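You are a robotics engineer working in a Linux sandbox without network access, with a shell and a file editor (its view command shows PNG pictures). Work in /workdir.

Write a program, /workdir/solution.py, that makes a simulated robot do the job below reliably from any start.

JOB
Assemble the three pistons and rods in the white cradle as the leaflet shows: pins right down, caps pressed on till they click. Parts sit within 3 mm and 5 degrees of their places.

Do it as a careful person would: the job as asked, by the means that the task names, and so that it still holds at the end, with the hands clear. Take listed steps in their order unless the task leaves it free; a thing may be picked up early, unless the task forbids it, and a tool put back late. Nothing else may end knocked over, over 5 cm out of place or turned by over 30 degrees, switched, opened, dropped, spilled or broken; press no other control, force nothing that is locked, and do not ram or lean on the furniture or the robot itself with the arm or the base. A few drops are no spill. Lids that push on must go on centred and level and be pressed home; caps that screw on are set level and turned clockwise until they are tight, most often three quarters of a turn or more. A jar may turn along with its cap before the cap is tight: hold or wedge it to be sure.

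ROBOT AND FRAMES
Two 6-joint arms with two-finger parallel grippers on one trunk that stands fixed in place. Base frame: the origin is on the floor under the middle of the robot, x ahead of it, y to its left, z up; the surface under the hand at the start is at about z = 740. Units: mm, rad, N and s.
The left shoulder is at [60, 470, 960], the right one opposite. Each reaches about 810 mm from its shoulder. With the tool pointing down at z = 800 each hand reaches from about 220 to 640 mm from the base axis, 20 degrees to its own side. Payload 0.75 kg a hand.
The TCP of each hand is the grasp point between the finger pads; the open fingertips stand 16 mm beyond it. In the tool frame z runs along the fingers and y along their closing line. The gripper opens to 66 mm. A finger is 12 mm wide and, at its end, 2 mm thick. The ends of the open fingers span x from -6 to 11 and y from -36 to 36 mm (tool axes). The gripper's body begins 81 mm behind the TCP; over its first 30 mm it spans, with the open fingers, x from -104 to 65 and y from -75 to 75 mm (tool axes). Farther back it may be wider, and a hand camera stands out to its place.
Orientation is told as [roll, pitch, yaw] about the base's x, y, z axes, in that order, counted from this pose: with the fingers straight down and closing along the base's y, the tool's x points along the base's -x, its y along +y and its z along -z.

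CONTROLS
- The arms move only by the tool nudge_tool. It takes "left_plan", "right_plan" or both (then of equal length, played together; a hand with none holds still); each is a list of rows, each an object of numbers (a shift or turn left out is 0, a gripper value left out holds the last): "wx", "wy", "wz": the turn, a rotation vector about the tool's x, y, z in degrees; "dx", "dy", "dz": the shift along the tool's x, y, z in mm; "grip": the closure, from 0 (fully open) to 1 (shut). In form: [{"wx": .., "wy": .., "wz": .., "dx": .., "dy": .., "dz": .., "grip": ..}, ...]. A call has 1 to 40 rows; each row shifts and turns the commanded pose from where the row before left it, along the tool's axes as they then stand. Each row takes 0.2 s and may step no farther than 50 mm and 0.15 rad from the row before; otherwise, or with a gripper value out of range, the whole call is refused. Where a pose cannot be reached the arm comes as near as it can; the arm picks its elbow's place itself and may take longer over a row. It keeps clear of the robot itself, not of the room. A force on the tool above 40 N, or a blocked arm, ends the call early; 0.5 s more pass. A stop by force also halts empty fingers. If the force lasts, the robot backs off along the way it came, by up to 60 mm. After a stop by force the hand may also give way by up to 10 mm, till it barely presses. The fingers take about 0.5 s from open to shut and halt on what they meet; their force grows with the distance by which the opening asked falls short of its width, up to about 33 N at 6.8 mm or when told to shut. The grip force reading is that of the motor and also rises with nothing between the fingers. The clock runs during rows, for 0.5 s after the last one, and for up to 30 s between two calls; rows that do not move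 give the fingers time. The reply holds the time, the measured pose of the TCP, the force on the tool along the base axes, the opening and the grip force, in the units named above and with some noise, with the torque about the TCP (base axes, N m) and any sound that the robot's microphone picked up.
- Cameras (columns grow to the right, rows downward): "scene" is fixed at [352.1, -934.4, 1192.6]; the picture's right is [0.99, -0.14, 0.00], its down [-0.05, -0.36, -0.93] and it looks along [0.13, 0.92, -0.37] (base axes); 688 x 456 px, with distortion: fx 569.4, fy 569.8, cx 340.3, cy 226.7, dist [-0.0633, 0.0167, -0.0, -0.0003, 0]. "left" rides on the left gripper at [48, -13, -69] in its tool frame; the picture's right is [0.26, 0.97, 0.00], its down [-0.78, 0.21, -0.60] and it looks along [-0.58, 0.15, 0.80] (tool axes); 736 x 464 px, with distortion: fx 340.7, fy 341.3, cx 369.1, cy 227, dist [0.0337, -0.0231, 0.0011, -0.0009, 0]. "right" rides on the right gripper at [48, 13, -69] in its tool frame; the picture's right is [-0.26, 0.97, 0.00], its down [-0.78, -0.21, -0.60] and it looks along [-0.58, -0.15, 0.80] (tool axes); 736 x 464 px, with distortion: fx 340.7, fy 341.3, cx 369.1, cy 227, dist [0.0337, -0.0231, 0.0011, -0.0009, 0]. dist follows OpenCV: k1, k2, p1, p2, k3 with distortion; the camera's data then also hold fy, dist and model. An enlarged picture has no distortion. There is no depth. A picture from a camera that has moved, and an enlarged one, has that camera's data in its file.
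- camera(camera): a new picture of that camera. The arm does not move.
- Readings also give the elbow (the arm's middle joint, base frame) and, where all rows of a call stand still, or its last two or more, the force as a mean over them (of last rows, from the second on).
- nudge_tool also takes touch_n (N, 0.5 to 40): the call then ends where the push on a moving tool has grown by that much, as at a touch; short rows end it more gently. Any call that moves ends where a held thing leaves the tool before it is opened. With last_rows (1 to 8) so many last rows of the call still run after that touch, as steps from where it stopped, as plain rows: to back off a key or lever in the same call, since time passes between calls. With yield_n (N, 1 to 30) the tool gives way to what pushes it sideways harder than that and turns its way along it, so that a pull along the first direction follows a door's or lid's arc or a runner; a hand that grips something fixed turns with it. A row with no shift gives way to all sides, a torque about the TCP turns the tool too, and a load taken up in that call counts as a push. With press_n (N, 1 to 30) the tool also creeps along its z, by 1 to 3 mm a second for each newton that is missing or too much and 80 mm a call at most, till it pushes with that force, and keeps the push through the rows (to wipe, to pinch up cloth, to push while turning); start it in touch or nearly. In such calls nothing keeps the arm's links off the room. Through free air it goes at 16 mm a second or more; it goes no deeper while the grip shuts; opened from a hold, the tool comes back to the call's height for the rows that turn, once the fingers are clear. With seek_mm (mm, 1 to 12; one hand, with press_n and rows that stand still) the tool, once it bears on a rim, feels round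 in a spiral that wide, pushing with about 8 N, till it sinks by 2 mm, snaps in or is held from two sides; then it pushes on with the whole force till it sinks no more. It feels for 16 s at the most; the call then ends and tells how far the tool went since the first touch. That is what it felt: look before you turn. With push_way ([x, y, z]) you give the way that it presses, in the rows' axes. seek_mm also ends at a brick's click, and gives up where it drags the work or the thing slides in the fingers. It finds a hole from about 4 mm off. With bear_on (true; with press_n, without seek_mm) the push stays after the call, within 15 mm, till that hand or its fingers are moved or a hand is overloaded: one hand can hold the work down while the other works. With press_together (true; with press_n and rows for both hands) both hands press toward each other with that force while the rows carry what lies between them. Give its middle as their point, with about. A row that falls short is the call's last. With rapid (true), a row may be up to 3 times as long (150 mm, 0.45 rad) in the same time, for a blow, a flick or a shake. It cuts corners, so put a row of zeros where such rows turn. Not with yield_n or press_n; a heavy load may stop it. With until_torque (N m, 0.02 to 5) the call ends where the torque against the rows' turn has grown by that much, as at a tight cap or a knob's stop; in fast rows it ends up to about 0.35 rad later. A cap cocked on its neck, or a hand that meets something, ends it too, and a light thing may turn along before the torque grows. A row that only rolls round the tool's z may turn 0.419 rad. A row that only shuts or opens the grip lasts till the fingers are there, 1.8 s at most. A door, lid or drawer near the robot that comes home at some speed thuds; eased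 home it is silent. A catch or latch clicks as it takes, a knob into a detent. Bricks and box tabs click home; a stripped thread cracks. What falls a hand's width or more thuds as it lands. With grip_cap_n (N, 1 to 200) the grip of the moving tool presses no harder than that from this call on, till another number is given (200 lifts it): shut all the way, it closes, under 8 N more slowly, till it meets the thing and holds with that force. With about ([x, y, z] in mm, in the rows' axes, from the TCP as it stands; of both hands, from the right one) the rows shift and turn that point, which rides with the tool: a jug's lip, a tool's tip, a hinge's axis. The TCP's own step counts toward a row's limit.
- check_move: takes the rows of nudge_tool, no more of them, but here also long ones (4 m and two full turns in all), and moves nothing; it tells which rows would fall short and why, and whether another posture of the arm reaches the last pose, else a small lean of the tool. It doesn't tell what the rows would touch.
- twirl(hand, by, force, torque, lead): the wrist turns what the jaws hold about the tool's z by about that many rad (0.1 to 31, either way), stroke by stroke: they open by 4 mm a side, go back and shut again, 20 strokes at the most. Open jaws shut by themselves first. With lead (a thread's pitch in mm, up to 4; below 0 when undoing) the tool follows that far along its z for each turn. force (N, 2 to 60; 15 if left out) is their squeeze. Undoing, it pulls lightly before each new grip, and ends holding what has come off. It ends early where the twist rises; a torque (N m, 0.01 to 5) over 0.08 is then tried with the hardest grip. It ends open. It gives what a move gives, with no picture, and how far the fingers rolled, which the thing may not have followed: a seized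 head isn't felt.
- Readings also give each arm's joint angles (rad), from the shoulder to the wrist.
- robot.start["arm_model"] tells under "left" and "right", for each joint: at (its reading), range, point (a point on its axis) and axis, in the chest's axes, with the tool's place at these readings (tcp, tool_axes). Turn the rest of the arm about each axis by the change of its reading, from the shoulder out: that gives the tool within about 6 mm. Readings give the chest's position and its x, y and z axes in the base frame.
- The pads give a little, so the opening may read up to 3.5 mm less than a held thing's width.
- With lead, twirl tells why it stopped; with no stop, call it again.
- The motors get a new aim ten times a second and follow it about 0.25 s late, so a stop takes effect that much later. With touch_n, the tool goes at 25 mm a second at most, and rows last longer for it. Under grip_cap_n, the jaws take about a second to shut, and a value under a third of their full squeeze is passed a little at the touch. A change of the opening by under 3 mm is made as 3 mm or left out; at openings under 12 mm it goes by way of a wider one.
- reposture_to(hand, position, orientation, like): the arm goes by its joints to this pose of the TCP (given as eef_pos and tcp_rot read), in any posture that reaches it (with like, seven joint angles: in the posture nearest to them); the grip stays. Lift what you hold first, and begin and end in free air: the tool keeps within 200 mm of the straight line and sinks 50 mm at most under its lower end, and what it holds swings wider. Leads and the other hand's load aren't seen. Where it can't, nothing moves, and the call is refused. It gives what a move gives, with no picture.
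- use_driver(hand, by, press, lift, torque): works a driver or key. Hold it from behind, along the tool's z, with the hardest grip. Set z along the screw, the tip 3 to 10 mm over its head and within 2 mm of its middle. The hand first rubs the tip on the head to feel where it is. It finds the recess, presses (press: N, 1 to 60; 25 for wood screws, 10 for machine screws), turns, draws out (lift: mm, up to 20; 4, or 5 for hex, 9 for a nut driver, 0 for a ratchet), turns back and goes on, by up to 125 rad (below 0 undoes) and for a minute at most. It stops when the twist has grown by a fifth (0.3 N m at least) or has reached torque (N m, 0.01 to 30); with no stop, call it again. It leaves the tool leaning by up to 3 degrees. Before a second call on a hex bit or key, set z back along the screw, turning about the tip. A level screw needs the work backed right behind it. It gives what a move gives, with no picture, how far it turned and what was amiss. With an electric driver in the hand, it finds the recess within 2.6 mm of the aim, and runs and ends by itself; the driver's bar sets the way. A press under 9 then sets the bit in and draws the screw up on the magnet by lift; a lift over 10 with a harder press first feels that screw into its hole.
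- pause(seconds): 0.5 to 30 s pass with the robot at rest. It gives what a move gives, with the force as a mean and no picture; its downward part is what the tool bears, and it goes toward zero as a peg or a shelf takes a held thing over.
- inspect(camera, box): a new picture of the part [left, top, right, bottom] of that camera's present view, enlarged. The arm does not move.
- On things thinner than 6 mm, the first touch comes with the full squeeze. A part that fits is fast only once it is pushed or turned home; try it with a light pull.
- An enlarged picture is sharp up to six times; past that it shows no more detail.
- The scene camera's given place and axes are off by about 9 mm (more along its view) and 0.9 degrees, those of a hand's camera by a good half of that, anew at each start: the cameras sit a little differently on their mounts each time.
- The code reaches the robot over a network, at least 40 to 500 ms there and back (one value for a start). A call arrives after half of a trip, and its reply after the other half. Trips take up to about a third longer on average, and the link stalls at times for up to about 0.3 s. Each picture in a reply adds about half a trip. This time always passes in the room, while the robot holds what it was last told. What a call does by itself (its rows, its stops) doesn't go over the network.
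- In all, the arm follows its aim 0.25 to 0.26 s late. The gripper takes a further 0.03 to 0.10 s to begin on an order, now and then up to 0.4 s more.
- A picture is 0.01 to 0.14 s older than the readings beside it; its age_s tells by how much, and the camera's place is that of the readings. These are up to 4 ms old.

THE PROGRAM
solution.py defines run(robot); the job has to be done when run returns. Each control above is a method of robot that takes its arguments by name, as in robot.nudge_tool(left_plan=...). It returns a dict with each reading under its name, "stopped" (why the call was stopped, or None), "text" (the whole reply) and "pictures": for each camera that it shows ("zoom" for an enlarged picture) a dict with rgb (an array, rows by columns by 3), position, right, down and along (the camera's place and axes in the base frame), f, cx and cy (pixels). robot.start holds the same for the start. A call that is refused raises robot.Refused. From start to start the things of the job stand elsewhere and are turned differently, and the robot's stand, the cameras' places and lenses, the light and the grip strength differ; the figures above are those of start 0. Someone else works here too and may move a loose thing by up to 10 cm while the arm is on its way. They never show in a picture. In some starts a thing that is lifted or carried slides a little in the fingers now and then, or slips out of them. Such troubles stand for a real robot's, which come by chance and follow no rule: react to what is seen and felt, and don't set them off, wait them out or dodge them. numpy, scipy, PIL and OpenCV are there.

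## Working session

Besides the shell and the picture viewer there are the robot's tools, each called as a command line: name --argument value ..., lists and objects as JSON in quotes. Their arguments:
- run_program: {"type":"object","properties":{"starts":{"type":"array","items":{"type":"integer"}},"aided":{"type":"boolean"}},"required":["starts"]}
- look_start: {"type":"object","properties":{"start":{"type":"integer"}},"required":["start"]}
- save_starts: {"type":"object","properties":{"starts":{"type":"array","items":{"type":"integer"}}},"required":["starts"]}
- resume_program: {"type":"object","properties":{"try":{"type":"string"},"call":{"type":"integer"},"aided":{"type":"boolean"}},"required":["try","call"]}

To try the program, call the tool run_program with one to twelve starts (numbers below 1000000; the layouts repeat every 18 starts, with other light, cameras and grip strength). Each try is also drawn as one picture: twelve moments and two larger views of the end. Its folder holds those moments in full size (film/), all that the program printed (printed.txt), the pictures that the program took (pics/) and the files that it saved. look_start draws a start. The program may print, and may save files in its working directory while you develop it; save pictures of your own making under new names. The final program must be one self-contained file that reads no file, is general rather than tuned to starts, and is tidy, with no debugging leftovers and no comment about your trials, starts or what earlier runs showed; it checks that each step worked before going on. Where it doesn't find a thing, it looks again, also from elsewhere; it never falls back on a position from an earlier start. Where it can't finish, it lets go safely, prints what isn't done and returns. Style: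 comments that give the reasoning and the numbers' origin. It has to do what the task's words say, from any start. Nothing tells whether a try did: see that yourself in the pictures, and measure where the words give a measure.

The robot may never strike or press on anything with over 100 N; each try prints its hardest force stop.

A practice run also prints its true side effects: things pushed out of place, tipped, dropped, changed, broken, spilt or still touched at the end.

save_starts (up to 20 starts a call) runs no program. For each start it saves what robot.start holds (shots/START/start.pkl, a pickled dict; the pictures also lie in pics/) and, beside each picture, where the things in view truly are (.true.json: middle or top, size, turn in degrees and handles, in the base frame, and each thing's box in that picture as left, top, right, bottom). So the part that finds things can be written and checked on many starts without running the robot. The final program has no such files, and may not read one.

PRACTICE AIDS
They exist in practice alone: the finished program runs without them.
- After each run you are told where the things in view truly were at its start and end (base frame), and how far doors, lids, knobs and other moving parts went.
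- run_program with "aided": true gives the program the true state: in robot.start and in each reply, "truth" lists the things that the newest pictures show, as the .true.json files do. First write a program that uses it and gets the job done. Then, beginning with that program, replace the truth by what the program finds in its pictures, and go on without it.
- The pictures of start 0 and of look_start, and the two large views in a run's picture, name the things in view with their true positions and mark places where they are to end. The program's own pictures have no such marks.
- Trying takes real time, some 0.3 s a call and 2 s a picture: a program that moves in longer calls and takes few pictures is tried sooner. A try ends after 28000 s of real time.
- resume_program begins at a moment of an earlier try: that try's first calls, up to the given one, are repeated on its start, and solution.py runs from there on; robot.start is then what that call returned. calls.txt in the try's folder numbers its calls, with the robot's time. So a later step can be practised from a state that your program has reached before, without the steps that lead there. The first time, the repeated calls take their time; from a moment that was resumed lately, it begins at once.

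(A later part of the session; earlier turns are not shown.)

```bash
cd /workdir; cat sol/g_kinds.py sol/h_eyes.py
```

```text
# ----------------------------------------------------------------------------------------------- the four kinds of part

FLIP = [np.eye(3), rx(np.pi)]
QUARTER = np.pi / 2


def pinches(width, cost, point, depth, step=5, roll=0.0):
    """Grasps from all round a closing line that runs along y, or is rolled from it about x.

    A grasp is the tool's pose in the part's axes, the width between the fingers and a cost. The fingers' ends go
    past the point by depth: as they toe in, they hold a round thing only if they reach beyond its widest line.
    """
    for angle in np.radians(np.arange(-180, 180, step)):
        yield pose(rx(roll) @ lean(0, angle), point) @ shift(-TIP[0], 0, depth - TIP[2]), width, cost


def piston_pinches():
    """Across the skirt or the crown, with the camera on either side; the nearer the centre of mass, the better."""
    for spin, x, roll, depth in itertools.product((0, np.pi), (6, 16, 30, 43), (-0.26, -0.13, 0, 0.13, 0.26), (7, 4)):
        cost = abs(x - 34) / 200 + abs(roll) / 3 + (7 - depth) / 40
        for G, width, _ in pinches(58, cost, (x, 0, 0), depth, 4, roll):
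            yield G @ pose(rz(spin)), width, cost
    for roll in np.radians(np.arange(0, 360, 15)):      # only the crown is round all the way
        if abs(np.sin(roll)) > 0.3:
            yield from pinches(58, 0.25, (42, 0, 0), 5, 10, roll)


def pin_pinches():
    """By the upper end. A pin that has rolled up against something can only be taken between its two ends."""
    for depth, cost in ((5, 0), (1.5, 0.2)):
        yield from (grasp for grasp in pinches(15, cost, (0, 0, 13), depth) if grasp[0][2, 2] < -0.3)
    for roll in (0, -0.25, 0.25):
        yield next(pinches(38, 0.3 + abs(roll), (0, 0, 0), 2, roll=QUARTER + roll))


def rod_pinches():
    """As near to a rod's centre of mass as the fingers' lean lets them come without meeting the big end."""
    big_end, fingers = Body(Model(half_bearing(13.4)), np.eye(4)), Model(finger_solids(19)).skin
    for x in (41, 47, 55):
        for G, width, cost in pinches(19, (x - 41) / 70, (x, 0, 0), 2):
            if big_end.distance(apply(G, fingers)).min() > -1:
                yield G, width, cost + 0.15 * abs(G[0, 2])
    yield from pinches(55, 0.7, (7, 0, 0), 0, 10)       # across the big end, where the shank can't be got at


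def cap_pinches():
    """Between its two ends, high enough to clear the lanes' lips. One that stands on an end is taken by its faces."""
    yield from pinches(55, 0, (-6, 0, 0), -2)
    for point in laid(arc(20, 120, 240, 5), 2, 0):
        yield from pinches(2 * HALF, 0.3, point, 4, 10, QUARTER)


class Kind:
    """weight (N) and centre of mass; home: its pose in its lane's axes; turns: those that leave it looking the same;
    laid: its pose over the table as it is laid out; rests: how it may lie on a level top, first as it is set down;
    tumbles: how it may lie after a fall; patch: the least and the most bare metal that it shows (mm2); grasps: see
    pinches."""

    def __init__(self, name, model, weight, centre, home, turns, laid, rests, tumbles, patch, grasps):
        self.name, self.model, self.weight, self.centre, self.home = name, model, weight, centre, home
        self.turns, self.rests = np.array([pose(R) for R in turns]), [resting(model, R) for R in rests]
        self.laid, self.tumbles, self.patch, self.grasps = laid, tumbles, patch, list(grasps)


class Part(Body):
    """askew: it lies in no known way; unsure: it isn't known which of a piston's flats has the clip; missed: tool
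    poses at which work on it went wrong; lane and place (in the cradle's axes): where it has been seen to sit."""

    def __init__(self, kind, at, askew=False):
        super().__init__(kind.model, at)
        self.kind, self.askew, self.unsure, self.missed = kind, askew, False, []
        self.lane, self.place, self.presses, self.clicked = None, None, 0, False


def resting(model, R):
    """The model turned so, its middle over the origin and its lowest point on z = 0."""
    T = pose(R) @ shift(*-model.middle)
    return shift(z=-apply(T, model.tris.reshape(-1, 3))[:, 2].min()) @ T


def attitudes(radius, steepest=1.0, rolls=9):
    """Turns that take a part's x axis all ways and roll it through a half turn, in steps of 10 mm at its ends."""
    step = 10 / radius
    rises = [a for a in np.linspace(-QUARTER, QUARTER, 2 * round(QUARTER / step) + 1) if abs(np.sin(a)) <= steepest]
    return [rz(a) @ ry(rise) @ rx(roll) for rise in rises
            for a in np.linspace(0, 2 * np.pi, int(2 * np.pi * np.cos(rise) / step) + 1, endpoint=False)
            for roll in np.arange(rolls) * np.pi / rolls]


# On a level top a piston tips back from its crown on to the edge of its skirt.
TIPPED = ry(-np.arctan2(29 - FLAT, 35))

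PISTONS = Kind("piston", PISTON, weight=2.3, centre=(31, 0, 0), home=shift(0.6, 0, AXIS), turns=[np.eye(3)],
               laid=shift(-26, 0, AXIS + 1), rests=(TIPPED, TIPPED @ FLIP[1], ry(QUARTER), ry(-QUARTER)),
               tumbles=attitudes(32), patch=(900, 6000), grasps=piston_pinches())
RODS = Kind("rod", ROD, weight=2.2, centre=(42, 0, 0), home=shift(0.6 + BORE - SPAN, 0, LANE + HALF), turns=FLIP,
            laid=resting(ROD, np.eye(3)), rests=[np.eye(3)],
            tumbles=attitudes(65, 0.45, 6), patch=(1100, 6000), grasps=rod_pinches())
PINS = Kind("pin", PIN, weight=0.35, centre=(0, 0, 0), home=shift(0.6 + BORE, 0, AXIS + 0.3),
            turns=[R @ rz(a) for R in FLIP for a in np.radians(np.arange(0, 360, 15))],
            laid=shift(z=23), rests=(np.eye(3), ry(QUARTER)),
            tumbles=[R @ ry(QUARTER) for R in attitudes(40, rolls=1) if R[2, 0] > -0.01],
            patch=(40, 900), grasps=pin_pinches())
CAPS = Kind("cap", CAP, weight=0.45, centre=(-10, 0, 0), home=RODS.home, turns=FLIP,
            laid=resting(CAP, np.eye(3)), rests=(np.eye(3), ry(QUARTER), ry(-QUARTER)),
            tumbles=attitudes(30), patch=(350, 1900), grasps=cap_pinches())
KINDS = PISTONS, RODS, PINS, CAPS


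# ---------------------------------------------------------------------------------------------------- finding the parts

ASKEW = spread(6, 0.15)                 # the doubt of a part that may lie in any way
SEATED = 0.8, 0.3, 0.005, 0.008         # the play of a part in the cradle: see lying
POOR, FAIR, SURE = 0.45, 0.55, 0.66     # shares of a fit: see Fit


def jostled(model, T, step, steps):
    """A pose, and those that are turned from it about the model's middle by up to so many steps."""
    middle, marks = shift(*model.middle), range(-steps, steps + 1)
    return [T @ middle @ pose(rotv(step * np.array(v))) @ inv(middle)
            for v in itertools.product(marks, repeat=3) if np.linalg.norm(v) < 1.25 * steps]


def distinct(poses):
    """Without those that would come to the same fit as an earlier one."""
    kept = []
    for T in poses:
        if all(distance(T, other) > 70 for other in kept):
            kept.append(T)
    return kept


def strange(shot, scene):
    """Over a view's grid: what the known things don't explain, which of them each pixel shows, and its place.

    Wood is warm in colour even where stained or shaded, and metal isn't. On the cradle, metal isn't green, and it is
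    darker than white faces that are turned the same way.
    """
    view = shot.views[0]
    rgb, uv = view.grid()
    _, stuff, normal, owner = (a.reshape(*rgb.shape[:2], *a.shape[1:]) for a in cast(shot.placed(scene), view.rays(uv)))
    P = on_plane(shot, view, uv, TABLE + 15).reshape(rgb.shape)
    within = (P[..., 0] > 210) & (P[..., 0] < 850) & (np.abs(P[..., 1]) < 620)
    total = rgb.sum(-1) + 12
    warm = (rgb[..., 0] - rgb[..., 2]) / total
    # The known things may lie 2 mm beside where they are thought to.
    rim = np.ones((2 * int(0.7 * view.f / (shot.pose[2, 3] - TABLE) + 0.5) + 1,) * 2)

    def inner(mask):
        return cv2.erode(mask.astype(np.uint8), rim) > 0

    wood = inner((owner < 0) | (stuff == BROWN)) & within
    metal = wood & (warm < 0.72 * np.median(warm[wood])) if wood.sum() > 500 else np.zeros_like(wood)
    metal |= inner(stuff == GREEN) & (likeness(rgb, GREEN) < 0.5)
    for way in np.r_[np.eye(3), -np.eye(3)]:
        white = inner((stuff == WHITE) & (normal @ (way @ shot.pose[:3, :3]) > 0.9))
        if white.sum() > 100:
            metal |= white & (total < 0.7 * np.median(total[white]))
    # The fingers pass 30 mm from the lens, where the millimetre by which their model is off is 0.04 rad.
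    fingers = cv2.dilate((owner == len(scene)).astype(np.uint8), np.ones((2 * int(0.04 * view.f / 3) + 1,) * 2))
    return metal & (fingers == 0), owner, P


def pieces(mask):
    count, labels = cv2.connectedComponents(cv2.dilate(mask.astype(np.uint8), np.ones((3, 3))))
    return [mask & (labels == k) for k in range(1, count)]


def patches(shot, scene):
    """Unexplained patches, as (place, area in mm2, places of its pixels, whether it shows whole)."""
    view, (metal, owner, P) = shot.views[0], strange(shot, scene)
    rays = apply(inv(shot.pose), P)
    area = (3 / view.f) ** 2 * rays[..., 2] ** 3 / np.linalg.norm(rays, axis=2)
    free = cv2.erode((owner < len(scene)).astype(np.uint8), np.ones((7, 7)), borderValue=0) > 0
    # What goes on beyond the arms' reach is the leaflet, along with any parts that show against it. They are cut off
    # at the nearest that its foot may be, which seems 15 mm nearer still at the height that P is taken at.
    ahead = apply(inv(scene[0].pose), P)[..., 0] < LEAFLET_PLACE[0, 3] - 15
    return [(P[m].mean(0), area[m].sum(), P[m], m is patch and free[m].all()) for patch in pieces(metal)
            for m in (pieces(patch & ahead) if P[patch][:, 0].max() > 835 else [patch])]


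class Eyes(Cell):
    """Finds the parts and keeps their poses up to date."""

    def glance(self, arm, *targets):
        """A shot whose camera is set right by as much of the cradle as shows in it."""
        shot = arm.shoot(*targets)
        Fit(shot, {shot: CAMERA_SPREAD}, [self.cradle], self.scene(arm), 4.0)
        return shot

    def recognise(self, arm, kinds, fallen, place, reach=0.0, pixels=None):
        """The merit and the part, of these kinds, that best fits an enlarged picture at a place or within reach of it.

        A part that may have fallen is tried in all the ways that it can rest, and then in any attitude.
        """
        shot = self.glance(arm, (place, 2.6 * max(k.model.radius for k in kinds) + 2 * reach + 20 + 30 * fallen))
        eye, scene, found = shot.pose[:3, 3], self.scene(arm), [(0, None)]
        metal, _, grid = strange(shot, scene)
        # Edges within 8 mm of something strange count most; a shiny part may mirror the table, so not these alone.
        margin = np.ones((2 * int(8 * shot.views[0].f / 3 / (eye[2] - TABLE)) + 1,) * 2)
        heed = 1 - 0.6 * fallen * (1 - cv2.dilate(metal.astype(float), margin))
        aside = min(b.distance((*place[:2], TABLE + 3)) for b in (self.cradle, *self.racks))

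        def raised(point, height):
            return eye + (point - eye) * (height - eye[2]) / (point[2] - eye[2])

        def covers(part, points, hidden_too=False):
            rays = apply(inv(shot.pose), points.reshape(-1, 3))
            return cast(shot.placed([part] + scene)[:1 if hidden_too else None], rays / rays[:, 2:])[3] == 0

        def weigh(part, doubt):
            fit = Fit(shot, {part: doubt}, [], scene + [part], 3.0)
            # A pose that is free in all ways fits better even where it is wrong: by 0.08 with the usual nine radii of
            # edges in view, and by less with more.
            edges = fit.shown[part] / part.model.radius
            merit = fit.share[part] - 0.72 / edges * part.askew if edges > 4 and self.possible(part) else 0
            if merit > 0.4 and pixels is not None:      # it has to cover the patch: a cap also fits a rod's end
                merit *= ramp(covers(part, pixels).mean(), 0, 0.7 - 0.3 * fallen)
            if merit > 0.4 and fallen:                  # and to be more than the cradle's edges, or a finger's
                covered = covers(part, grid)
                merit *= ramp(metal.ravel()[covered].sum() / (covered.sum() + 1), 0, 0.15)
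                merit *= ramp(covered.sum() / (covers(part, grid, True).sum() + 1), 0.2, 0.4)
            NOTE('recognise', fit, part, place, merit)
            found.append((merit, part))

        # The table, the cradle's plate and its lanes.
        floors = [0] * int(not fallen or aside > -reach - 2) + [7, LANE] * int(fallen and aside < reach + 10)
        for kind, floor in itertools.product(kinds, floors):
            model = kind.model
            for rest in [kind.laid] + [T for T in kind.rests if fallen and distance(T, kind.laid) > 5]:
                height = TABLE + floor + apply(rest, model.middle)[2]
                foot = (*raised(place, height)[:2], TABLE + floor)
                # A step of the turn moves the model's ends by about 5 mm.
                count = 1 if kind is PINS and rest[2, 2] > 0.9 else int(1.2 * model.radius)
                poses = [pose(rz(a), foot) @ rest for a in np.arange(count) * 2 * np.pi / count]
                for T in search(shot, model, poses, reach + 12 + 0.3 * model.radius, scene, 3 - fallen, heed=heed):
                    middle = apply(T, model.middle)
                    weigh(Part(kind, shift(*raised(middle, height) - middle) @ T), lying(T, 6, 4, 0.015, 0.15))
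        for kind in kinds if fallen and max(f[0] for f in found) < 0.75 else ():
            model, spot = kind.model, raised(place, TABLE + kind.rests[0][2, 3] + (18 if aside < 20 else 4))
            poses = [pose(R, spot) @ shift(*-model.middle) for R in kind.tumbles]
            poses = [shift(*unit(spot - eye) * depth) @ T
                     for rough in search(shot, model, poses, reach + 15 + 0.3 * model.radius, (), 40, 2.0, heed)
                     for T in jostled(model, rough, 0.15, 1) for depth in (0, -14, 14)]
            for T in distinct(search(shot, model, poses, 6, scene, len(poses), heed=heed))[:6]:
                weigh(Part(kind, T, True), ASKEW)
        return max(found, key=lambda f: f[0])

    def possible(self, part):
        """Whether a pose keeps out of the table, by what one picture tells of height, and off the other parts."""
        others = [p for p in self.parts if p.kind is part.kind and p is not part]
        return (apply(part.pose, part.model.skin)[:, 2].min() > TABLE - 10
                and all(np.linalg.norm(part.middle - p.middle) > 12 for p in others))

    def missing(self):
        return [k for k in KINDS if sum(p.kind is k for p in self.parts) < 3]

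    def hunt(self, kinds, stands, fallen, least):
        """Looks from one stand (arm, place) after another till all three of each of these kinds are known."""
        for arm, place in stands:
            if not set(kinds) & set(self.missing()):
                break
            self.face(arm, np.array([*place, TABLE]), 0, 0.05, 270)
            shot = self.glance(arm)
            NOTE('hunt', shot, self.scene(arm))
            nearest_first = sorted(patches(shot, self.scene(arm)), key=lambda p: np.linalg.norm(p[0][:2] - place))
            for spot, area, pixels, whole in nearest_first:
                # With its shank behind a finger, a rod's big end looks like a cap. Out of its rack, a part may mirror
                # the table or lie half hidden.
                likely = [k for k in self.missing() if k in kinds and (whole or k is not CAPS)
                          and max(40, k.patch[0] / (1 + 3 * fallen)) < area < k.patch[1]]
                # Beyond 45 degrees from straight down, parts hide one another; a later stand will do better.
                if likely and np.linalg.norm(spot[:2] - shot.pose[:2, 3]) < 1.1 * (shot.pose[2, 3] - TABLE):
                    merit, part = self.recognise(arm, likely, fallen, spot, 0, pixels)
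                    if merit > least:
                        self.parts.append(part)

    def stands(self, arm):
        """Places to look at that cover an arm's side of the table twice over."""
        return [(arm, np.array([x, y * arm.side])) for x, y in
                ((400, 230), (540, 230), (560, 380), (420, 400), (330, 300), (480, 300), (600, 300), (620, 450),
                 (520, 100), (340, 80))]

    def survey(self):
        """Finds all twelve parts. Those that stand in racks are looked for on the left first, the rest on the right."""
        left, right = self.arms
        for kinds, first, second in (((RODS, CAPS), right, left), ((PISTONS, PINS), left, right)):
            self.hunt(kinds, self.stands(first) + self.stands(second), False, FAIR)
        for part in self.parts:
            if part.kind is PISTONS:
                self.racks.append(Body(PISTON_RACK, part.pose))
            elif part.kind is PINS:
                self.racks.append(Body(PIN_RACK, pose(self.cradle.pose[:3, :3], part.middle)))

    def comb(self, near, again=0):
        """Looks everywhere for what is missing, from a place outward: first for a sure fit, then for a fair one.

        Each time that it has to look again, it does so from 50 mm aside; steps of the golden angle never repeat a way.
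        """
        round_it = np.clip(near[:2] + [(0, 0), (-90, 0), (0, 110), (0, -110), (90, 0)], (280, -560), (720, 560))
        channels = [apply(self.cradle.pose, (x, y, 0))[:2] for x in (-110, 20) for y in (-45, 45)]
        wide = [stand for arm in self.arms for stand in self.stands(arm) + [(arm, place) for place in channels]]
        wide.sort(key=lambda stand: np.linalg.norm(stand[1] - near[:2]))
        aside = 50 * bool(again) * rz(2.4 * again)[:2, 0]
        stands = [(arm, place + aside) for arm, place in [(self.nearer(place), place) for place in round_it] + wide]
        self.hunt(KINDS, stands[:10], True, SURE)
        self.hunt(KINDS, stands, True, FAIR)

    def lose(self, part):
        """Looks for a part that has fallen or been moved: right under where it was last known, and then everywhere."""
        self.parts.remove(part)
        known, under = len(self.parts), np.r_[part.middle[:2], TABLE + 30]
        self.face(self.nearer(under), under, 0, 0.05, 240)
        merit, found = self.recognise(self.nearer(under), [part.kind], True, under, 35)
        if merit > SURE:
            self.parts.append(found)
        self.comb(under)
        for found in self.parts[known:]:
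            found.pose = min((found.pose @ pose(R) for R in FLIP), key=lambda T: distance(T, part.pose))
            found.missed, found.clicked = part.missed, part.clicked and found.kind is CAPS
            # A piston that has gone far may have rolled over.
            found.unsure = found.kind is PISTONS and (part.unsure or distance(found.pose, part.pose) > 100)
            self.falls += [under, found.middle]
            NOTE('found', found.kind.name, pp(found.pose), found.askew, found.unsure)

    def find_clip(self, piston):
        """Sees whether a piston's upper hole has the clip in it, a flat ring from 5.7 to 7.9 mm out.

        From one point to the next along that ring, the tone changes by 0.07 at most; round an open hole, whose
        shiny wall shows, by 0.11 at least. A value near the middle of these calls for another view.
        """
        arm = self.nearer(piston.middle)
        for turn, tilt in ((0, 0.25), (0.6, 0), (-0.6, 0.5)):
            self.face(arm, piston.middle, turn, tilt, 180)
            if not self.look(arm, piston, ASKEW):
                return self.lose(piston)
            upright = piston.pose @ pose(FLIP[int(piston.pose[2, 2] < 0)])
            mouth = upright @ shift(BORE, 0, FLAT - 0.3)
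            shot = arm.shoot((mouth[:3, 3], 50))
            rim = shot.ring(mouth, 8.6)
            seen = cast(shot.placed(self.scene(arm)), rim / rim[:, 2:])[0] > rim[:, 2] - 3
            if arm.slant(mouth) < 0.85 and seen.mean() > 0.7:
                tones = np.array([[shot.tone(mouth @ shift(x, y), r) for r in (6.4, 7.2)]
                                  for x, y in itertools.product(np.linspace(-0.9, 0.9, 7), repeat=2)])
                changes = np.sqrt(((tones - np.roll(tones, 1, 2)) ** 2).mean(3))[..., seen & np.roll(seen, 1)]
                change = np.percentile(changes, 80, axis=(1, 2)).min()
                NOTE('clip', change, arm.slant(mouth))
                piston.pose, piston.unsure = upright @ pose(FLIP[int(change < 0.088)]), False
                if abs(change - 0.088) > 0.017:
                    return

    def look(self, arm, part, doubt, reach=4.0, beside=(), guesses=()):
        """Measures a part anew, along with some that sit in the cradle beside it; tells whether it was found.

        Near the cradle they are measured against it. All that lies there is then set where this camera sees it,
        which cancels what is left of the arm's own error at this posture.
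        """
        scene, near = self.scene(arm), [p for p in self.parts if self.cradle.distance(p.middle) < 60]
        local, loose = part in near, {part: doubt}
        for other in beside:
            other.pose = self.cradle.pose @ other.place
            loose[other] = lying(other.pose, *SEATED)
        shot = arm.shoot(*[(arm.tool[:3, 3], 1000)] * local,
                         *[(p.middle, 2.3 * p.model.radius + 4 * reach) for p in reversed(loose)])
        loose = {**loose, shot: CAMERA_SPREAD} if local else loose
        before = {item: item.pose for item in loose}

        def beginnings():
            """A pose, its doubt, and by how much it has to fit better than the expected one."""
            yield before[part], doubt, 0
            yield from ((T, doubt, 0.04) for T in guesses)
            others = [b for b in scene if b is not part]
            if part.unsure:     # from its crown's side, a piston looks the same at any roll
                rolled = [before[part] @ pose(rx(a)) for a in np.radians(np.arange(15, 180, 15))]
                yield from ((T, ASKEW, 0.02) for T in search(shot, part.model, rolled, 10, others, 3))
            turned = jostled(part.model, before[part], 0.2, 2)
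            yield from ((T, ASKEW, 0.1) for T in search(shot, part.model, turned, 16, others, 6))

        best, poses, askew = POOR, before, False
        for part.pose, loose[part], handicap in beginnings():
            fit = Fit(shot, loose, [self.cradle] * local, scene, reach)
            NOTE('look', fit, before)
            # A rod or cap may match more edges where it would be sunk in a lane; true poses keep within 2 mm of it.
            sunk = -self.cradle.distance(apply(part.pose, part.model.skin)).min() * (part.kind in (RODS, CAPS))
            merit = fit.share[part] - handicap - 0.1 * ramp(sunk, 2, 5)
            if merit > best and fit.shown[part] > 1.5 * part.model.radius and self.possible(part):
                best, askew = merit, loose[part] is ASKEW
                poses = {item: item.pose for item in loose}
            for item in loose:
                item.pose = before[item]
            if best > SURE + 0.14 * part.unsure:
                break
        for item in loose:
            item.pose = poses[item]
        part.askew |= askew
        back = arm.tool @ arm.mount @ inv(shot.pose)
        for body in {self.cradle, *near, part}:
            body.pose = back @ body.pose
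        if arm.load is part:
            arm.hold = inv(arm.tool) @ part.pose
        return best > POOR
```

```bash
cd /workdir; cat sol/i_hands.py sol/z_run.py; cat dev.py exp5.py exp6.py exp8.py t60.py mk.sh; ls | head -150
```

```text
# ---------------------------------------------------------------------------------------------- taking and putting down

def span(width):
    """The opening with which the fingers come and go."""
    return min(66.0, width + 20)


def stand_off(T):
    """Back from a grasp to where the part shows clear of the fingers, and these pass over it."""
    return shift(z=max(0, 38 + 60 * T[2, 2])) @ T @ shift(z=-60)


class Hands(Eyes):
    """Chooses grasps and moves parts about. A part often needs both arms, as neither reaches the whole table."""

    def lane(self, lane):
        return self.cradle.pose @ shift(y=lane * PITCH)

    def marks(self, arm, part, at, grasps):
        """From 0 to 1, for each like-looking turn of a part at a pose and for each grasp.

        They are 0 below 0.2 rad to spare at the joints, there or on the way in and out, and nearly full from 0.45 rad
        and with 4 mm of room round the hand. A pose in which the hand has missed the part counts for less, so that
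        the next attempt has another view and grip.
        """
        holds, widths, _ = (np.array(column) for column in zip(*grasps))
        tools = (at @ part.kind.turns[:, None] @ holds).reshape(-1, 4, 4)
        passing = np.minimum(arm.ease(shift(z=35) @ tools), arm.ease(tools @ shift(z=-60)))
        ease = np.minimum(arm.ease(tools), passing + 0.05) * (tools[:, 2, 2] < -0.2)
        marks = (ease > 0.2) * (0.92 * np.minimum(ease / 0.45, 1) + 0.1 * np.minimum(ease, 0.8))
        for T in part.missed:
            marks *= 1 - 0.3 * (np.linalg.norm((tools - T)[:, :3] * (100, 100, 100, 0.5), axis=(1, 2)) < 40)
        # Where a part seems to lie below the table, the arm's reckoning is off by that much, and so is the table.
        tools = shift(z=max(0, TABLE - apply(at, part.model.skin)[:, 2].min())) @ tools
        for width in set(widths):
            skin, those = arm.hand(span(width))[1].skin, (marks > 0) & (np.resize(widths, len(marks)) == width)
            if those.any():
                room = np.minimum(self.clearance(tools[those], skin, self.things(but=part), 4),
                                  self.clearance(tools[those], skin[skin[:, 2] < -110] - (0, 0, 60), [TRUNK], 4))
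                marks[those] *= np.maximum(room, 0) / 4
        return marks.reshape(-1, len(grasps))

    def best_turn(self, arm, part, at, G, width):
        """Marks for one grasp on a part at a pose, and the like-looking pose that gets them."""
        marks = self.marks(arm, part, at, [(G, width, 0)])
        return marks.max(), at @ part.kind.turns[marks.argmax()]

    def stops(self, part, all_ways=False):
        """Free places within reach of both arms: the near end of the middle lane, and the table before the cradle.

        To turn a part over, it may be set down in all ways, in the middle of the table or nearer to where it is.
        """
        def free(T):
            skin = apply(shift(z=15) @ T, part.model.skin)
            return all(b.distance(skin, 25).min() > 14 for b in self.parts if b is not part)

        rest, radius = part.kind.rests[0], part.model.radius
        lane = self.cradle.pose @ shift(-158 + part.model.middle[0] - part.model.skin[:, 0].min(), 0, LANE)
        sites = [self.cradle.pose @ shift(x - radius, y) for x in (-190, -250) for y in (0, 70, -70, 200, -200)]
        sites = [T for T in sites if free(T @ rest)]
        if not all_ways:
            return [T @ rest for T in [lane] * int(free(lane @ rest)) + sites][:2]
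        sites = sites[:1] + sorted(sites[1:], key=lambda T: abs(T[1, 3] - 250 * np.sign(part.middle[1])))[:1]
        return [T @ pose(rz(a)) @ rest for T in sites for rest in part.kind.rests for a in np.arange(8) * np.pi / 4]

    def plan(self, part, goals, stops):
        """The first leg of the best way to one of some goals (pose, cost), as (worth, arm, grasp, pose to bring it to).

        A way's worth is the product of its grasps' marks at both their ends; each stop on it costs a third.
        """
        grasps = part.kind.grasps
        poses = [T for T, _ in goals] + [T for T in stops if distance(T, part.pose) > 15]
        marks = np.array([[self.marks(arm, part, T, grasps).max(0) for arm in self.arms] for T in [part.pose, *poses]])
        here, there = marks[0], marks[1:]
        legs = there * [1 - cost for _, _, cost in grasps]
        worth = np.array([1.0 - cost for _, cost in goals] + [0] * (len(poses) - len(goals)))
        for _ in range(4):
            holding = (legs * worth[:, None, None]).max(0)
            worth[len(goals):] = (there * holding).max((1, 2))[len(goals):] * 2 / 3
        ways = here * legs * worth[:, None, None]
        n, a, g = np.unravel_index(ways.argmax(), ways.shape)
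        return ways.max(), self.arms[a], grasps[g], poses[n]

    def grip(self, arm, part, grasp):
        """Looks at a part from close by and grips it."""
        G, width, _ = grasp
        part.pose = self.best_turn(arm, part, part.pose, G, width)[1]
        part.missed.append(part.pose @ G)
        self.travel(arm, stand_off(part.pose @ G))
        if not self.look(arm, part, ASKEW if part.askew else lying(part.pose, 5, 3, 0.015, 0.06), 6.0):
            self.lose(part)
            raise Trouble(f"the {part.kind.name} is not where it was")
        part.pose = min(part.pose @ part.kind.turns, key=lambda T: distance(stand_off(T @ G), arm.tool))
        if self.best_turn(arm, part, part.pose, G, width)[0] <= 0:
            raise Trouble(f"the {part.kind.name} needs another grasp")
        if abs(arm.opening - span(width)) > 3:
            arm.open_to(span(width))
        # Beside a piston or cap the open fingers have 4 to 5 mm of room, and a finger that bears on a cap flips it.
        left = arm.descend(part.pose @ G, within=1.0, plumb=13)
        NOTE('at grasp', left, gap(part.pose @ G, arm.tool) * DEG)
        if np.linalg.norm(left) > 5:
            raise Trouble(f"the fingers did not get round the {part.kind.name}")
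        arm.open_to(0)
        NOTE('shut', arm.opening, gap(part.pose @ G, arm.tool) * DEG)
        # The pads give by up to 3.5 mm.
        if not width - 4.5 < arm.opening < width + 2.5:
            arm.open_to(span(width))
            raise Trouble(f"the fingers did not close on the {part.kind.name} as they should")
        part.missed.pop()
        arm.source = arm.tool
        # The fingers centre the part along their closing line; in the other ways it stays where it lay.
        arm.load, arm.hold = part, shift(*gap(arm.tool, part.pose @ G)[:3] * (1, 0, 1)) @ inv(G)

    def lift(self, arm):
        """Lifts what has been gripped and sees how it sits in the fingers. A free part rises by 30 mm at least."""
        part = arm.load
        arm.glide(shift(z=35) @ arm.source, 8)
        if arm.tool[2, 3] - arm.source[2, 3] < 23:
            arm.glide(arm.source, 8)
            self.let_go(arm)
            self.lose(part)
            raise Trouble(f"the {part.kind.name} is caught on something")
        self.check_hold(arm, 3.0)

    def check_hold(self, arm, reach=2.0, beside=()):
        """Measures the part in the fingers, where it may have slid, along with the cradle and parts beside it."""
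        part = arm.load
        if not self.look(arm, part, spread(reach, 0.03 * reach), reach, beside):
            raise Trouble(f"the {part.kind.name} has slid in the fingers")
        NOTE('hold', pp(inv(arm.hold)))

    def bring(self, arm, site, above, beside=()):
        """Carries the load to a height above a site, and looks. A site is a function that gives a pose, as a look
        may mend what it rests on. Gives such a function again, for the like-looking pose that suits the hand."""
        marks, at = self.best_turn(arm, arm.load, site(), inv(arm.hold), arm.opening)
        if marks <= 0:
            raise Trouble(f"the {arm.load.kind.name} sits too badly in the fingers")
        turn = inv(site()) @ at
        self.travel(arm, shift(z=above) @ site() @ turn @ inv(arm.hold))
        self.check_hold(arm, beside=beside)
        return lambda: site() @ turn

    def lower(self, arm, at, sink=0.7, plumb=0):
        """Lowers the load on to what will bear it."""
        arm.descend(shift(z=-sink) @ at @ inv(arm.hold), apply(arm.hold, arm.load.kind.centre), 1.0, 5.0, plumb)
        NOTE('lowered', gap(at, arm.load.pose) * DEG)

    def let_go(self, arm):
        """Opens the fingers without a push on them, and backs off."""
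        arm.relax()
        arm.load.askew, arm.load = False, None
        arm.open_to(span(arm.opening))
        arm.glide(stand_off(arm.tool), 15)

    def set_down(self, arm, at):
        """Leaves the load at a pose, and sees how it has come to lie."""
        part = arm.load
        at = self.bring(arm, lambda: at, 25)()
        self.lower(arm, at)
        self.let_go(arm)
        part.pose = at
        if not self.look(arm, part, lying(at, 3, 1, 0.03, 0.05)):
            self.lose(part)

    def free_hand(self, arm):
        """After trouble: empties a hand, or finds what has fallen from it. Shut fingers would hide much from view."""
        part = arm.load
        if arm.opening < 5:
            arm.load = None
            arm.glide(shift(z=30) @ arm.tool if part else stand_off(arm.tool))
            arm.open_to(66)
            if part:
                self.lose(part)
        elif part:
            # Only what has something right under it may be let go where it is.
            if self.clearance(part.pose, part.model.skin, self.things(but=part)) > 2:
                at = arm.source @ arm.hold       # if the hand has no better place, back where it came from
                for places in (self.stops(part), self.stops(part, True)):
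                    ways = [self.best_turn(arm, part, T, inv(arm.hold), arm.opening) for T in places]
                    if any(marks > 0 for marks, _ in ways):
                        at = max(ways, key=lambda way: way[0])[1]
                        break
                self.travel(arm, shift(z=30) @ at @ inv(arm.hold))
                self.lower(arm, at)
            self.let_go(arm)
            if not self.look(arm, part, ASKEW):
                self.lose(part)



def run(robot):
    job = Job(robot)
    try:
        job.calibrate()
        job.survey()
        job.assemble()
    except Trouble as trouble:
        print(f"Stopped: {trouble}.")
    finally:
        job.withdraw()
    undone = [f"{('right', 'middle', 'left')[lane + 1]} {kind.name}" for kind, lane in job.to_do()]
    print(f"Not done: {', '.join(undone)}." if undone else "All twelve parts were seen to sit, and each cap clicked.")


# ---- development only
import pickle, time, traceback, os, warnings; warnings.filterwarnings('ignore', 'Gimbal')
np.set_printoptions(precision=2, suppress=True, linewidth=190)
DEG = spread(1, 180 / np.pi)
NCALL = [0]; DROP = {}; DROPS = []; RNG = []; SEED = 0
_call = Cell.call
def call(self, control, **a):
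    arm = next((x for x in getattr(self, 'arms', []) if x.name + '_plan' in a), None)
    if DROP and arm and arm.load and arm.opening > 5 and len(a[arm.name + '_plan']) >= 6 and DROPS.count(arm.load.kind) < DROP.get(arm.load.kind.name, 0):
        RNG[:] = RNG or [np.random.default_rng(int(abs(sum(self.robot.start['left_eef_pos'] + self.robot.start['right_ft_force'])) * 10) + SEED)]
        if RNG[0].random() < 0.15:     # a test of the recovery: the hand lets go on its way
            rows = a[arm.name + '_plan']; rows = rows[:RNG[0].integers(2, len(rows))]; DROPS.append(arm.load.kind)
            r = _call(self, control, **{arm.name + '_plan': rows[:-1] + [dict(rows[-1], grip=max(0, 1 - (arm.opening + 12) / 66)), {'dx': 0}, {'dx': 0}, {'dx': 0}, {'dx': 0}, {'dx': 0}, {'grip': 1}]}); NCALL[0] += 1
            log('TEST DROP', arm.load.kind.name, arm.tool[:3, 3], arm.opening); r['stopped'] = 'test drop ' + arm.load.kind.name
            return r
    r = _call(self, control, **a); NCALL[0] += 1
    known = ('t:', 'left_', 'right_', 'chest', 'stops so far', 'left joints', 'right joints')
    if control != 'inspect':
        extra = [l for l in r['text'].split('\n') if l and not l.startswith(known)]
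        if extra: log('TEXT', extra)
    return r
Cell.call = call
def overlay(fit, gamma=0.8):
    ims = {}
    for (shot, view, body, o), (J, r, w) in zip(fit.outlines, fit.last):
        im = ims.setdefault(id(view), np.ascontiguousarray((255 * np.clip(view.rgb / 255, 0, 1) ** gamma).astype(np.uint8)[..., ::-1]))
        uv = view.project(apply(inv(shot.pose) @ body.pose, o.points))
        for u, ok in zip(uv, (w > 0.15) & (np.abs(r) < 1.5)): cv2.circle(im, tuple((u * 16).astype(int).tolist()), 16, (255, 0, 0) if ok else (0, 0, 255), -1, cv2.LINE_AA, 4)
    return list(ims.values())
def save_fit(fit, tag):
    for i, im in enumerate(overlay(fit)): cv2.imwrite(f'o{NCALL[0]:04d}_{tag}_{i}.jpg', im, [cv2.IMWRITE_JPEG_QUALITY, 85])
def report(cell, sights):
    print('cradle', cell.cradle.pose[:3, 3], np.degrees(heading(cell.cradle.pose)).round(2))
    for arm in cell.arms:
        E = np.array([gap(cell.cradle.pose @ s[2] @ inv(arm.mount), forward(arm.side, s[1] + arm.offset)) * DEG for s in sights if s[0] is arm])
        print(arm.name, len(E), 'off', (arm.offset * 1000).round(), 'mount', arm.mount[:3, 3], 'rms', np.sqrt((E ** 2).mean(0)), 'sag', (arm.sag * 1000).round())
def pack(shot):
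    return dict(pose=shot.pose.copy(), views=[dict(rgb=v.rgb.astype(np.uint8), f=v.f, cx=v.centre[0], cy=v.centre[1]) for v in shot.views], mount=inv(shot.fingers[1]), opening=2 * shot.fingers[0].boxes[0, 0, 1])
RECS = set(); SURVEYED = []; LOG = None; LOOKS = {}; TROUBLES = []
def log(*a):
    global LOG
    LOG = LOG or open('log.txt', 'w'); print(f'[{NCALL[0]}]', *a, file=LOG, flush=True)
def pp(T):
    return '%s %s' % (T[:3, 3].round(1), np.degrees(Rotation.from_matrix(T[:3, :3]).as_euler('xyz')).round(1))
def NOTE(what, *a):
    if what == 'recognise':
        fit, part, place, merit = a
        log('rec', part.kind.name, place.round(), 'askew %d share %.2f shown %d merit %.2f' % (part.askew, fit.share[part], fit.shown[part], merit), pp(part.pose))
        if merit > 0.4: save_fit(fit, 'rec_%s_%02d' % (part.kind.name, merit * 100))
        if fit.outlines and len(RECS) < 60 and NCALL[0] not in RECS and SURVEYED:
            RECS.add(NCALL[0]); pickle.dump(dict(shot=pack(fit.outlines[0][0]), place=place, state=state(SURVEYED[0])), open(f'rec{NCALL[0]:04d}.pkl', 'wb'))
    elif what == 'hunt':
        shot, scene = a; metal = strange(shot, scene)[0]; im = np.ascontiguousarray(shot.views[0].rgb.astype(np.uint8)[..., ::-1])
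        m = cv2.resize(metal.astype(np.uint8), im.shape[1::-1], interpolation=cv2.INTER_NEAREST); m = m - cv2.erode(m, np.ones((3, 3)))
        im[m > 0] = (255, 0, 255); cv2.imwrite(f'o{NCALL[0]:04d}_hunt.jpg', im)
        if SURVEYED and len(RECS) < 60: pickle.dump(dict(shot=pack(shot), state=state(SURVEYED[0])), open(f'hunt{NCALL[0]:04d}.pkl', 'wb'))
        log('hunt', [(p[0][:2].round().tolist(), round(p[1]), p[3]) for p in patches(shot, scene) if p[1] > 40])
    elif what == 'look':
        fit, before = a
        for b in fit.share:
            log('look', getattr(getattr(b, 'kind', None), 'name', 'cradle'), 'share %.2f shown %d' % (fit.share[b], fit.shown[b]), pp(b.pose), 'moved', gap(before[b], b.pose) * DEG if b in before else '', 'sd', np.sqrt(np.diag(fit.doubt[b])) * DEG if b in fit.doubt else '')
        LOOKS[NCALL[0]] = LOOKS.get(NCALL[0], -1) + 1; save_fit(fit, 'look' + 'abcdefghijklmnopqrstuvwxyz'[LOOKS[NCALL[0]]] * (LOOKS[NCALL[0]] > 0))
        if min(fit.share.values()) < 0.62 and not LOOKS[NCALL[0]]: pickle.dump(dict(shots=[pack(s) for s in {id(o[0]): o[0] for o in fit.outlines}.values()], bodies=[(getattr(getattr(b, 'kind', None), 'name', 'cradle'), before.get(b), b.pose) for b in fit.share]), open(f'look{NCALL[0]:04d}.pkl', 'wb'))
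    else:
        log(what, *a)
        if what == 'TROUBLE': TROUBLES.append('%d %s' % (NCALL[0], str(a[0]).split(': ')[-1][:40]))
def checkpoint(cell, tag):
    SURVEYED[:] = [cell]
    pickle.dump(state(cell), open(f'ck_{NCALL[0]:04d}_{tag}.pkl', 'wb')); log('checkpoint', tag)
def state(cell):
    return dict(n=NCALL[0], cradle=cell.cradle.pose, racks=[(r.model is PIN_RACK, r.pose) for r in cell.racks], parts=[(KINDS.index(p.kind), p.pose, p.lane) for p in cell.parts],
             arms=[dict({k: getattr(a, k) for k in ('mount', 'offset', 'way', 'sag', 'friction', 'aim', 'hold')}, load=cell.parts.index(a.load) if a.load else None, lens={k: (v if k != 'rgb' else np.zeros(v.shape, np.uint8)) for k, v in a.lens.items()}) for a in cell.arms])
def restore(cls, robot, f):
    S = pickle.load(open(f, 'rb')); cell = cls.__new__(cls); NCALL[0] = S['n']
    cell.robot, cell.reading, cell.heard, cell.cradle = robot, robot.start, '', None
    cell.place_cradle(S['cradle']); cell.racks = [Body(PIN_RACK if k else PISTON_RACK, T) for k, T in S['racks']]; cell.parts = []; cell.arms = []; cell.falls = []; cell.searches = 0
    for k, T, lane in S['parts']:
        cell.parts.append(Part(KINDS[k], T)); cell.parts[-1].lane = lane; cell.parts[-1].clicked = lane is not None and k == 3; cell.parts[-1].place = inv(cell.cradle.pose) @ T
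    for name, d in zip(SIDE, S['arms']):
        a = Arm.__new__(Arm); a.__dict__.update(d); a.cell, a.name, a.side, a.hands, a.ahead = cell, name, SIDE[name], {}, np.zeros(3)
        a.load = None if d['load'] is None else cell.parts[d['load']]; cell.arms.append(a)
    return cell
def desc(G): return 'x%3.0f z%3.0f lean%3.0f roll%3.0f' % (*apply(G, TIP)[::2], np.degrees(np.arctan2(G[0, 2], -G[2, 2])), np.degrees(np.arcsin(G[2, 1]))) + ' spun' * int(G[1, 1] < 0)
STEPS_=14
def run(robot):
    job=restore(Job,robot,'/workdir/runs/064_start190/ck_0082_survey.pkl'); SURVEYED[:]=[job]; NCALL[0]=198
    for a in job.arms: a.take_up()
    a,b,c=sorted((p for p in job.parts if p.kind is PISTONS),key=lambda p:p.middle[1])
    a.pose=job.home(PISTONS,0); a.lane=0; a.place=inv(job.cradle.pose)@a.pose
    L=job.arms[0]; L.load=b; b.pose=shift(*apply(L.tool,TIP)-b.middle)@b.pose; L.hold=inv(L.tool)@b.pose; print(pp(L.tool),L.opening)
    for i in range(STEPS_):
        if job.to_do()[0][0] is not PISTONS: print('PISTONS DONE'); break
        try: job.recover(); job.work()
        except Trouble as t: NOTE('TROUBLE',t)
    print(NCALL,TROUBLES)
def run(robot):
    job=Job(robot); job.calibrate(); SURVEYED[:]=[job]; n=NCALL[0]; t=job.reading['t']; job.survey(); checkpoint(job,'survey')
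    print('survey calls',NCALL[0]-n,'s',round(job.reading['t']-t),'missing',[k.name for k in job.missing()])
def run(robot):
    job=restore(Job,robot,'/workdir/runs/075_start208/ck_0368_rod1.pkl')
    def finish(tag):
        for i in range(6):
            if job.to_do()[0]!=(RODS,1): break
            try: job.recover(); job.work()
            except Trouble as t: NOTE('TROUBLE',t)
        print(tag,NCALL,'steps',i,TROUBLES)
    rod=job.member(RODS,1); rod.lane=None; rod.pose=rod.pose@pose(ry(0.14*np.sign(rod.pose[2,2]))); rod.askew=True
    print('believed engaged',job.engaged(rod,1)); finish('recheck')
    rod=job.member(RODS,1); rod.lane=None
    _,arm,grasp,_=job.plan(rod,job.goals(RODS,1),[]); job.grip(arm,rod,grasp)
    try: job.lift(arm); print('lifted')
    except Trouble as t: print('lift:',t)
    finish('caught')
    for k in range(3):
        cap=next(p for p in job.parts if p.kind is (CAPS,PINS,CAPS)[k]); job.parts.remove(cap); n=NCALL[0]
        try: job.recover(); print('search',job.searches,'calls',NCALL[0]-n,'off',job.parts[-1].middle-cap.middle)
        except Trouble as t: print('search',t)
from soldev import *; import soldev as S
class R: start={}
S.log=lambda *a:None
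import glob
job=restore(Job,R,glob.glob('runs/069_start209/ck_*survey.pkl')[0])
rod=max((p for p in job.parts if p.kind is RODS),key=lambda p:p.middle[0]); base=rod.pose; rod.pose=shift(87,-6)@base; arm=job.arms[1]
if __name__=='__main__':
    print(pp(rod.pose),arm.offset)
    for x,w,d in ((41,19,2),(7,55,0),(3,55,-2),(-15,47,2)):
        for G,_,_ in pinches(w,0,(x,0,0),d):
            T=rod.pose@G; l=np.degrees(np.arctan2(G[0,2],-G[2,2]))
            if 29<l<71: print(x,round(l),'ease %.2f'%arm.ease(T),(backward(-1,T)-arm.offset),'room',job.clearance(T[None],arm.hand(span(w))[1].skin,job.things(but=rod),8))
#!/bin/bash
# mk.sh [extra files]: builds solution.py
cd /workdir; cat sol/[a-y]_*.py "$@" > solution.py; python3 -c "import solution"
caps.py
cr.pkl
cr2.pkl
dev.py
dimfit.py
dry.py
ed1.py
ed10.py
ed11.py
ed2.py
ed3.py
ed4.py
ed5.py
ed6.py
ed7.py
ed8.py
ed9.py
exp.py
exp2.py
exp3.py
exp4.py
exp5.py
exp6.py
exp7.py
exp8.py
fg.pkl
final.py
final_v2.py
final_v3.py
final_v4.py
final_v5.py
final_v6.py
geo.py
grasps.py
kin0.pkl
kin11.pkl
kin4.pkl
lab.py
lab2.py
layouts.pkl
lg.sh
log.pkl
m.png
mk.sh
mont.py
parts.pkl
pics
pics.py
picsof.py
pushes.py
recal.py
rods.py
runs
shots
sim.py
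sol
sol_bak1
sol_bak10
sol_bak11
sol_bak12
sol_bak2
sol_bak3
sol_bak4
sol_bak5
sol_bak6
sol_bak7
sol_bak8
sol_bak9
sol_old_dev.py
soldev.py
solution.py
src
start0
sub.py
t1.py
t10.py
t11.py
t12.py
t13.py
t14.py
t15.py
t16.py
t17.py
t18.py
t2.py
t20.py
t21.py
t22.py
t3.py
t30.py
t31.py
t32.py
t33.py
t34.py
t35.py
t36.py
t37.py
t38.py
t39.py
t4.py
t40.py
t41.py
t42.py
t43.py
t44.py
t45.py
t46.py
t47.py
t48.py
t5.py
t50.py
t51.py
t52.py
t53.py
t54.py
t55.py
t56.py
t57.py
t58.py
t59.py
t6.py
t60.py
t7.py
t8.py
t9.py
viz
```

```bash
cd /workdir; cat t59.py picsof.py mont.py; sed -n 660,720p runs/077_start215/calls.txt | cut -c1-160; python3 picsof.py 077_start215 660 720; ls runs/077_start220; cat runs/077_start220/printed.txt | tail -5
```

```text
import json; from solution import *; import solution as S
class R: start={}
os.chdir('/tmp'); W='/workdir/runs/'
def views(ns):
    out=[]
    for n in ns:
        d=json.load(open(W+f'067_start208/pics/{n}_zoom.json')); d['rgb']=cv2.imread(W+f'067_start208/pics/{n}_zoom.png')[...,::-1]; out.append(View(d))
    return out
for ns,by in (((399,400,401),True),((403,404),False)):
    job=restore(Job,R,W+'075_start208/ck_0368_rod1.pkl'); job.scene=lambda a:[job.cradle,*job.parts,*job.racks]
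    rod,piston,L=job.member(RODS,1),job.member(PISTONS,1),job.arms[0]
    G=pose(Rotation.from_euler('xyz',[-178.9,19.6,-179.7],degrees=True).as_matrix(),(44.9,-0.4,15.5)); vs=views(ns)
    best=[]
    d=json.load(open(W+f'067_start208/pics/{ns[0]}_zoom.json')); told=pose(np.array([d['right'],d['down'],d['along']]).T,d['position'])
    nominal=pose(Rotation.from_matrix(np.array([[0.26,0.97,0],[-0.78,0.21,-0.6],[-0.58,0.15,0.8]]).T).as_matrix(),(48,-13,-69))
    told[:3,:3]=Rotation.from_matrix(told[:3,:3]).as_matrix()
    T0=forward(1,backward(1,told@inv(nominal))+L.offset)@L.mount; print('by the arm',pp(T0))
    for T in [T0]:
        shot=Shot(T,vs,(Model(finger_solids(39)),inv(L.mount)))
        for C in search(shot,CRADLE,[job.cradle.pose],12,keep=3):
            shot.pose=job.cradle.pose@inv(C)@T
            for r in (6,3): f=Fit(shot,{shot:spread(5,0.03)},[job.cradle,rod],job.scene(0),r)
            best.append((f.share[job.cradle],f.share[rod],shot.pose))
    b=max(best,key=lambda b:b[0]); print('camera',b[:2],pp(b[2]))
    shot.pose=b[2]; f=Fit(shot,{shot:CAMERA_SPREAD,rod:lying(rod.pose,3,.25,.003,.02)},[job.cradle],job.scene(0),3); cv2.imwrite(f'/tmp/ov{ns[0]}.png',overlay(f)[1])
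    rng=np.random.default_rng(0); keep={p:p.pose for p in job.scene(0)}
    S.NOTE=lambda w,*a: shares.append(round(a[0].share[rod],2)) if w=='look' else None
    for k in range(6):
        for p in keep: p.pose=keep[p]
        rod.askew=False; shares=[]; cam=shift(*rng.normal(0,0.7,3))@(b[2] if k<3 else T0); rod.pose=rod.pose@shift(rng.normal(0,1.5),rng.normal(0,.5))
        class A: tool=cam@inv(L.mount); mount=L.mount; load=None; shoot=lambda *a:Shot(cam,vs,(Model(finger_solids(39)),inv(L.mount)))
        ok=job.look(A,rod,lying(rod.pose,1.5,0.25,0.003,0.02),2.5,[piston],[rod.pose]) if by else job.look(A,rod,lying(rod.pose,5,3,0.015,0.06),6.0)
        print(ok,np.array(shares),job.error(rod,1)*DEG,'sits',job.sits(rod,1),'engaged',job.engaged(rod,1),rod.askew)
"""picsof.py RUN FROM TO: picture files of the inspect calls in that range"""
import sys,glob
run=sys.argv[1]; calls=[int(l.split()[0]) for l in open(f'runs/{run}/calls.txt') if 'inspect' in l]
fs=sorted(glob.glob(f'runs/{run}/pics/*_zoom.png'),key=lambda f:int(f.split('/')[-1].split('_')[0]))
print(' '.join(f for c,f in zip(calls,fs) if int(sys.argv[2])<=c<=int(sys.argv[3])))
import sys,cv2,numpy as np
def mont(files,cols,scale,out,labels=None):
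    ims=[]
    for i,f in enumerate(files):
        im=cv2.imread(f) if isinstance(f,str) else f
        im=cv2.resize(im,None,fx=scale,fy=scale,interpolation=cv2.INTER_AREA if scale<1 else cv2.INTER_CUBIC)
        if labels: cv2.putText(im,str(labels[i]),(4,16),0,0.5,(0,255,255),1)
        ims.append(im)
    h=max(i.shape[0] for i in ims);w=max(i.shape[1] for i in ims)
    rows=(len(ims)+cols-1)//cols
    M=np.zeros((rows*h,cols*w,3),np.uint8)
    for i,im in enumerate(ims):
        M[i//cols*h:i//cols*h+im.shape[0],i%cols*w:i%cols*w+im.shape[1]]=im
    cv2.imwrite(out,M)
if __name__=='__main__':
    mont(sys.argv[4:],int(sys.argv[2]),float(sys.argv[3]),sys.argv[1],[f.split('/')[-1] for f in sys.argv[4:]])
660 983.8 s inspect
661 984.3 s inspect
662 988.0 s nudge_tool
663 989.0 s nudge_tool
664 990.1 s nudge_tool
665 991.1 s nudge_tool
666 992.1 s nudge_tool
667 993.1 s nudge_tool
668 993.5 s inspect
669 993.9 s inspect
670 994.4 s inspect
671 995.8 s nudge_tool
672 996.8 s nudge_tool
673 997.8 s reposture_to
674 999.0 s nudge_tool
675 1001.3 s nudge_tool
676 1001.6 s inspect
677 1002.0 s inspect
678 1008.5 s nudge_tool
679 1008.8 s inspect
680 1011.8 s nudge_tool
681 1012.1 s inspect
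682 1012.6 s inspect
683 1013.2 s inspect
684 1016.3 s nudge_tool
685 1016.6 s inspect
686 1017.1 s inspect
687 1017.7 s inspect
688 1020.0 s nudge_tool
689 1020.3 s inspect
690 1026.2 s nudge_tool
691 1026.5 s inspect
692 1027.1 s inspect
693 1032.8 s inspect
694 1039.0 s nudge_tool
695 1039.3 s inspect
696 1039.8 s inspect
697 1045.2 s inspect
698 1055.1 s nudge_tool
699 1059.7 s nudge_tool
700 1060.0 s inspect
701 1060.6 s inspect
702 1065.6 s inspect
703 1075.5 s nudge_tool
704 1079.5 s nudge_tool
705 1079.8 s inspect
706 1082.3 s nudge_tool
707 1082.6 s inspect
708 1083.2 s inspect
709 1091.8 s nudge_tool
710 1097.6 s nudge_tool
711 1097.9 s inspect
712 1098.5 s inspect
713 1104.0 s inspect
714 1115.1 s nudge_tool
715 1119.5 s nudge_tool
716 1119.8 s inspect
717 1120.4 s inspect
718 1130.1 s nudge_tool
719 1135.1 s nudge_tool
720 1135.4 s inspect
runs/077_start215/pics/715_zoom.png runs/077_start215/pics/716_zoom.png runs/077_start215/pics/723_zoom.png runs/077_start215/pics/724_zoom.png runs/077_start215/pics/725_zoom.png runs/077_start215/pics/731_zoom.png runs/077_start215/pics/732_zoom.png runs/077_start215/pics/734_zoom.png runs/077_start215/pics/736_zoom.png runs/077_start215/pics/737_zoom.png runs/077_start215/pics/738_zoom.png runs/077_start215/pics/740_zoom.png runs/077_start215/pics/742_zoom.png runs/077_start215/pics/743_zoom.png runs/077_start215/pics/745_zoom.png runs/077_start215/pics/747_zoom.png runs/077_start215/pics/748_zoom.png runs/077_start215/pics/749_zoom.png runs/077_start215/pics/751_zoom.png runs/077_start215/pics/752_zoom.png runs/077_start215/pics/753_zoom.png runs/077_start215/pics/756_zoom.png runs/077_start215/pics/757_zoom.png runs/077_start215/pics/758_zoom.png runs/077_start215/pics/762_zoom.png runs/077_start215/pics/764_zoom.png runs/077_start215/pics/765_zoom.png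 runs/077_start215/pics/768_zoom.png runs/077_start215/pics/769_zoom.png runs/077_start215/pics/770_zoom.png runs/077_start215/pics/773_zoom.png runs/077_start215/pics/774_zoom.png runs/077_start215/pics/778_zoom.png
calls.txt
film
film.png
pics
printed.txt
solution.py
All twelve parts were seen to sit, and each cap clicked.
```

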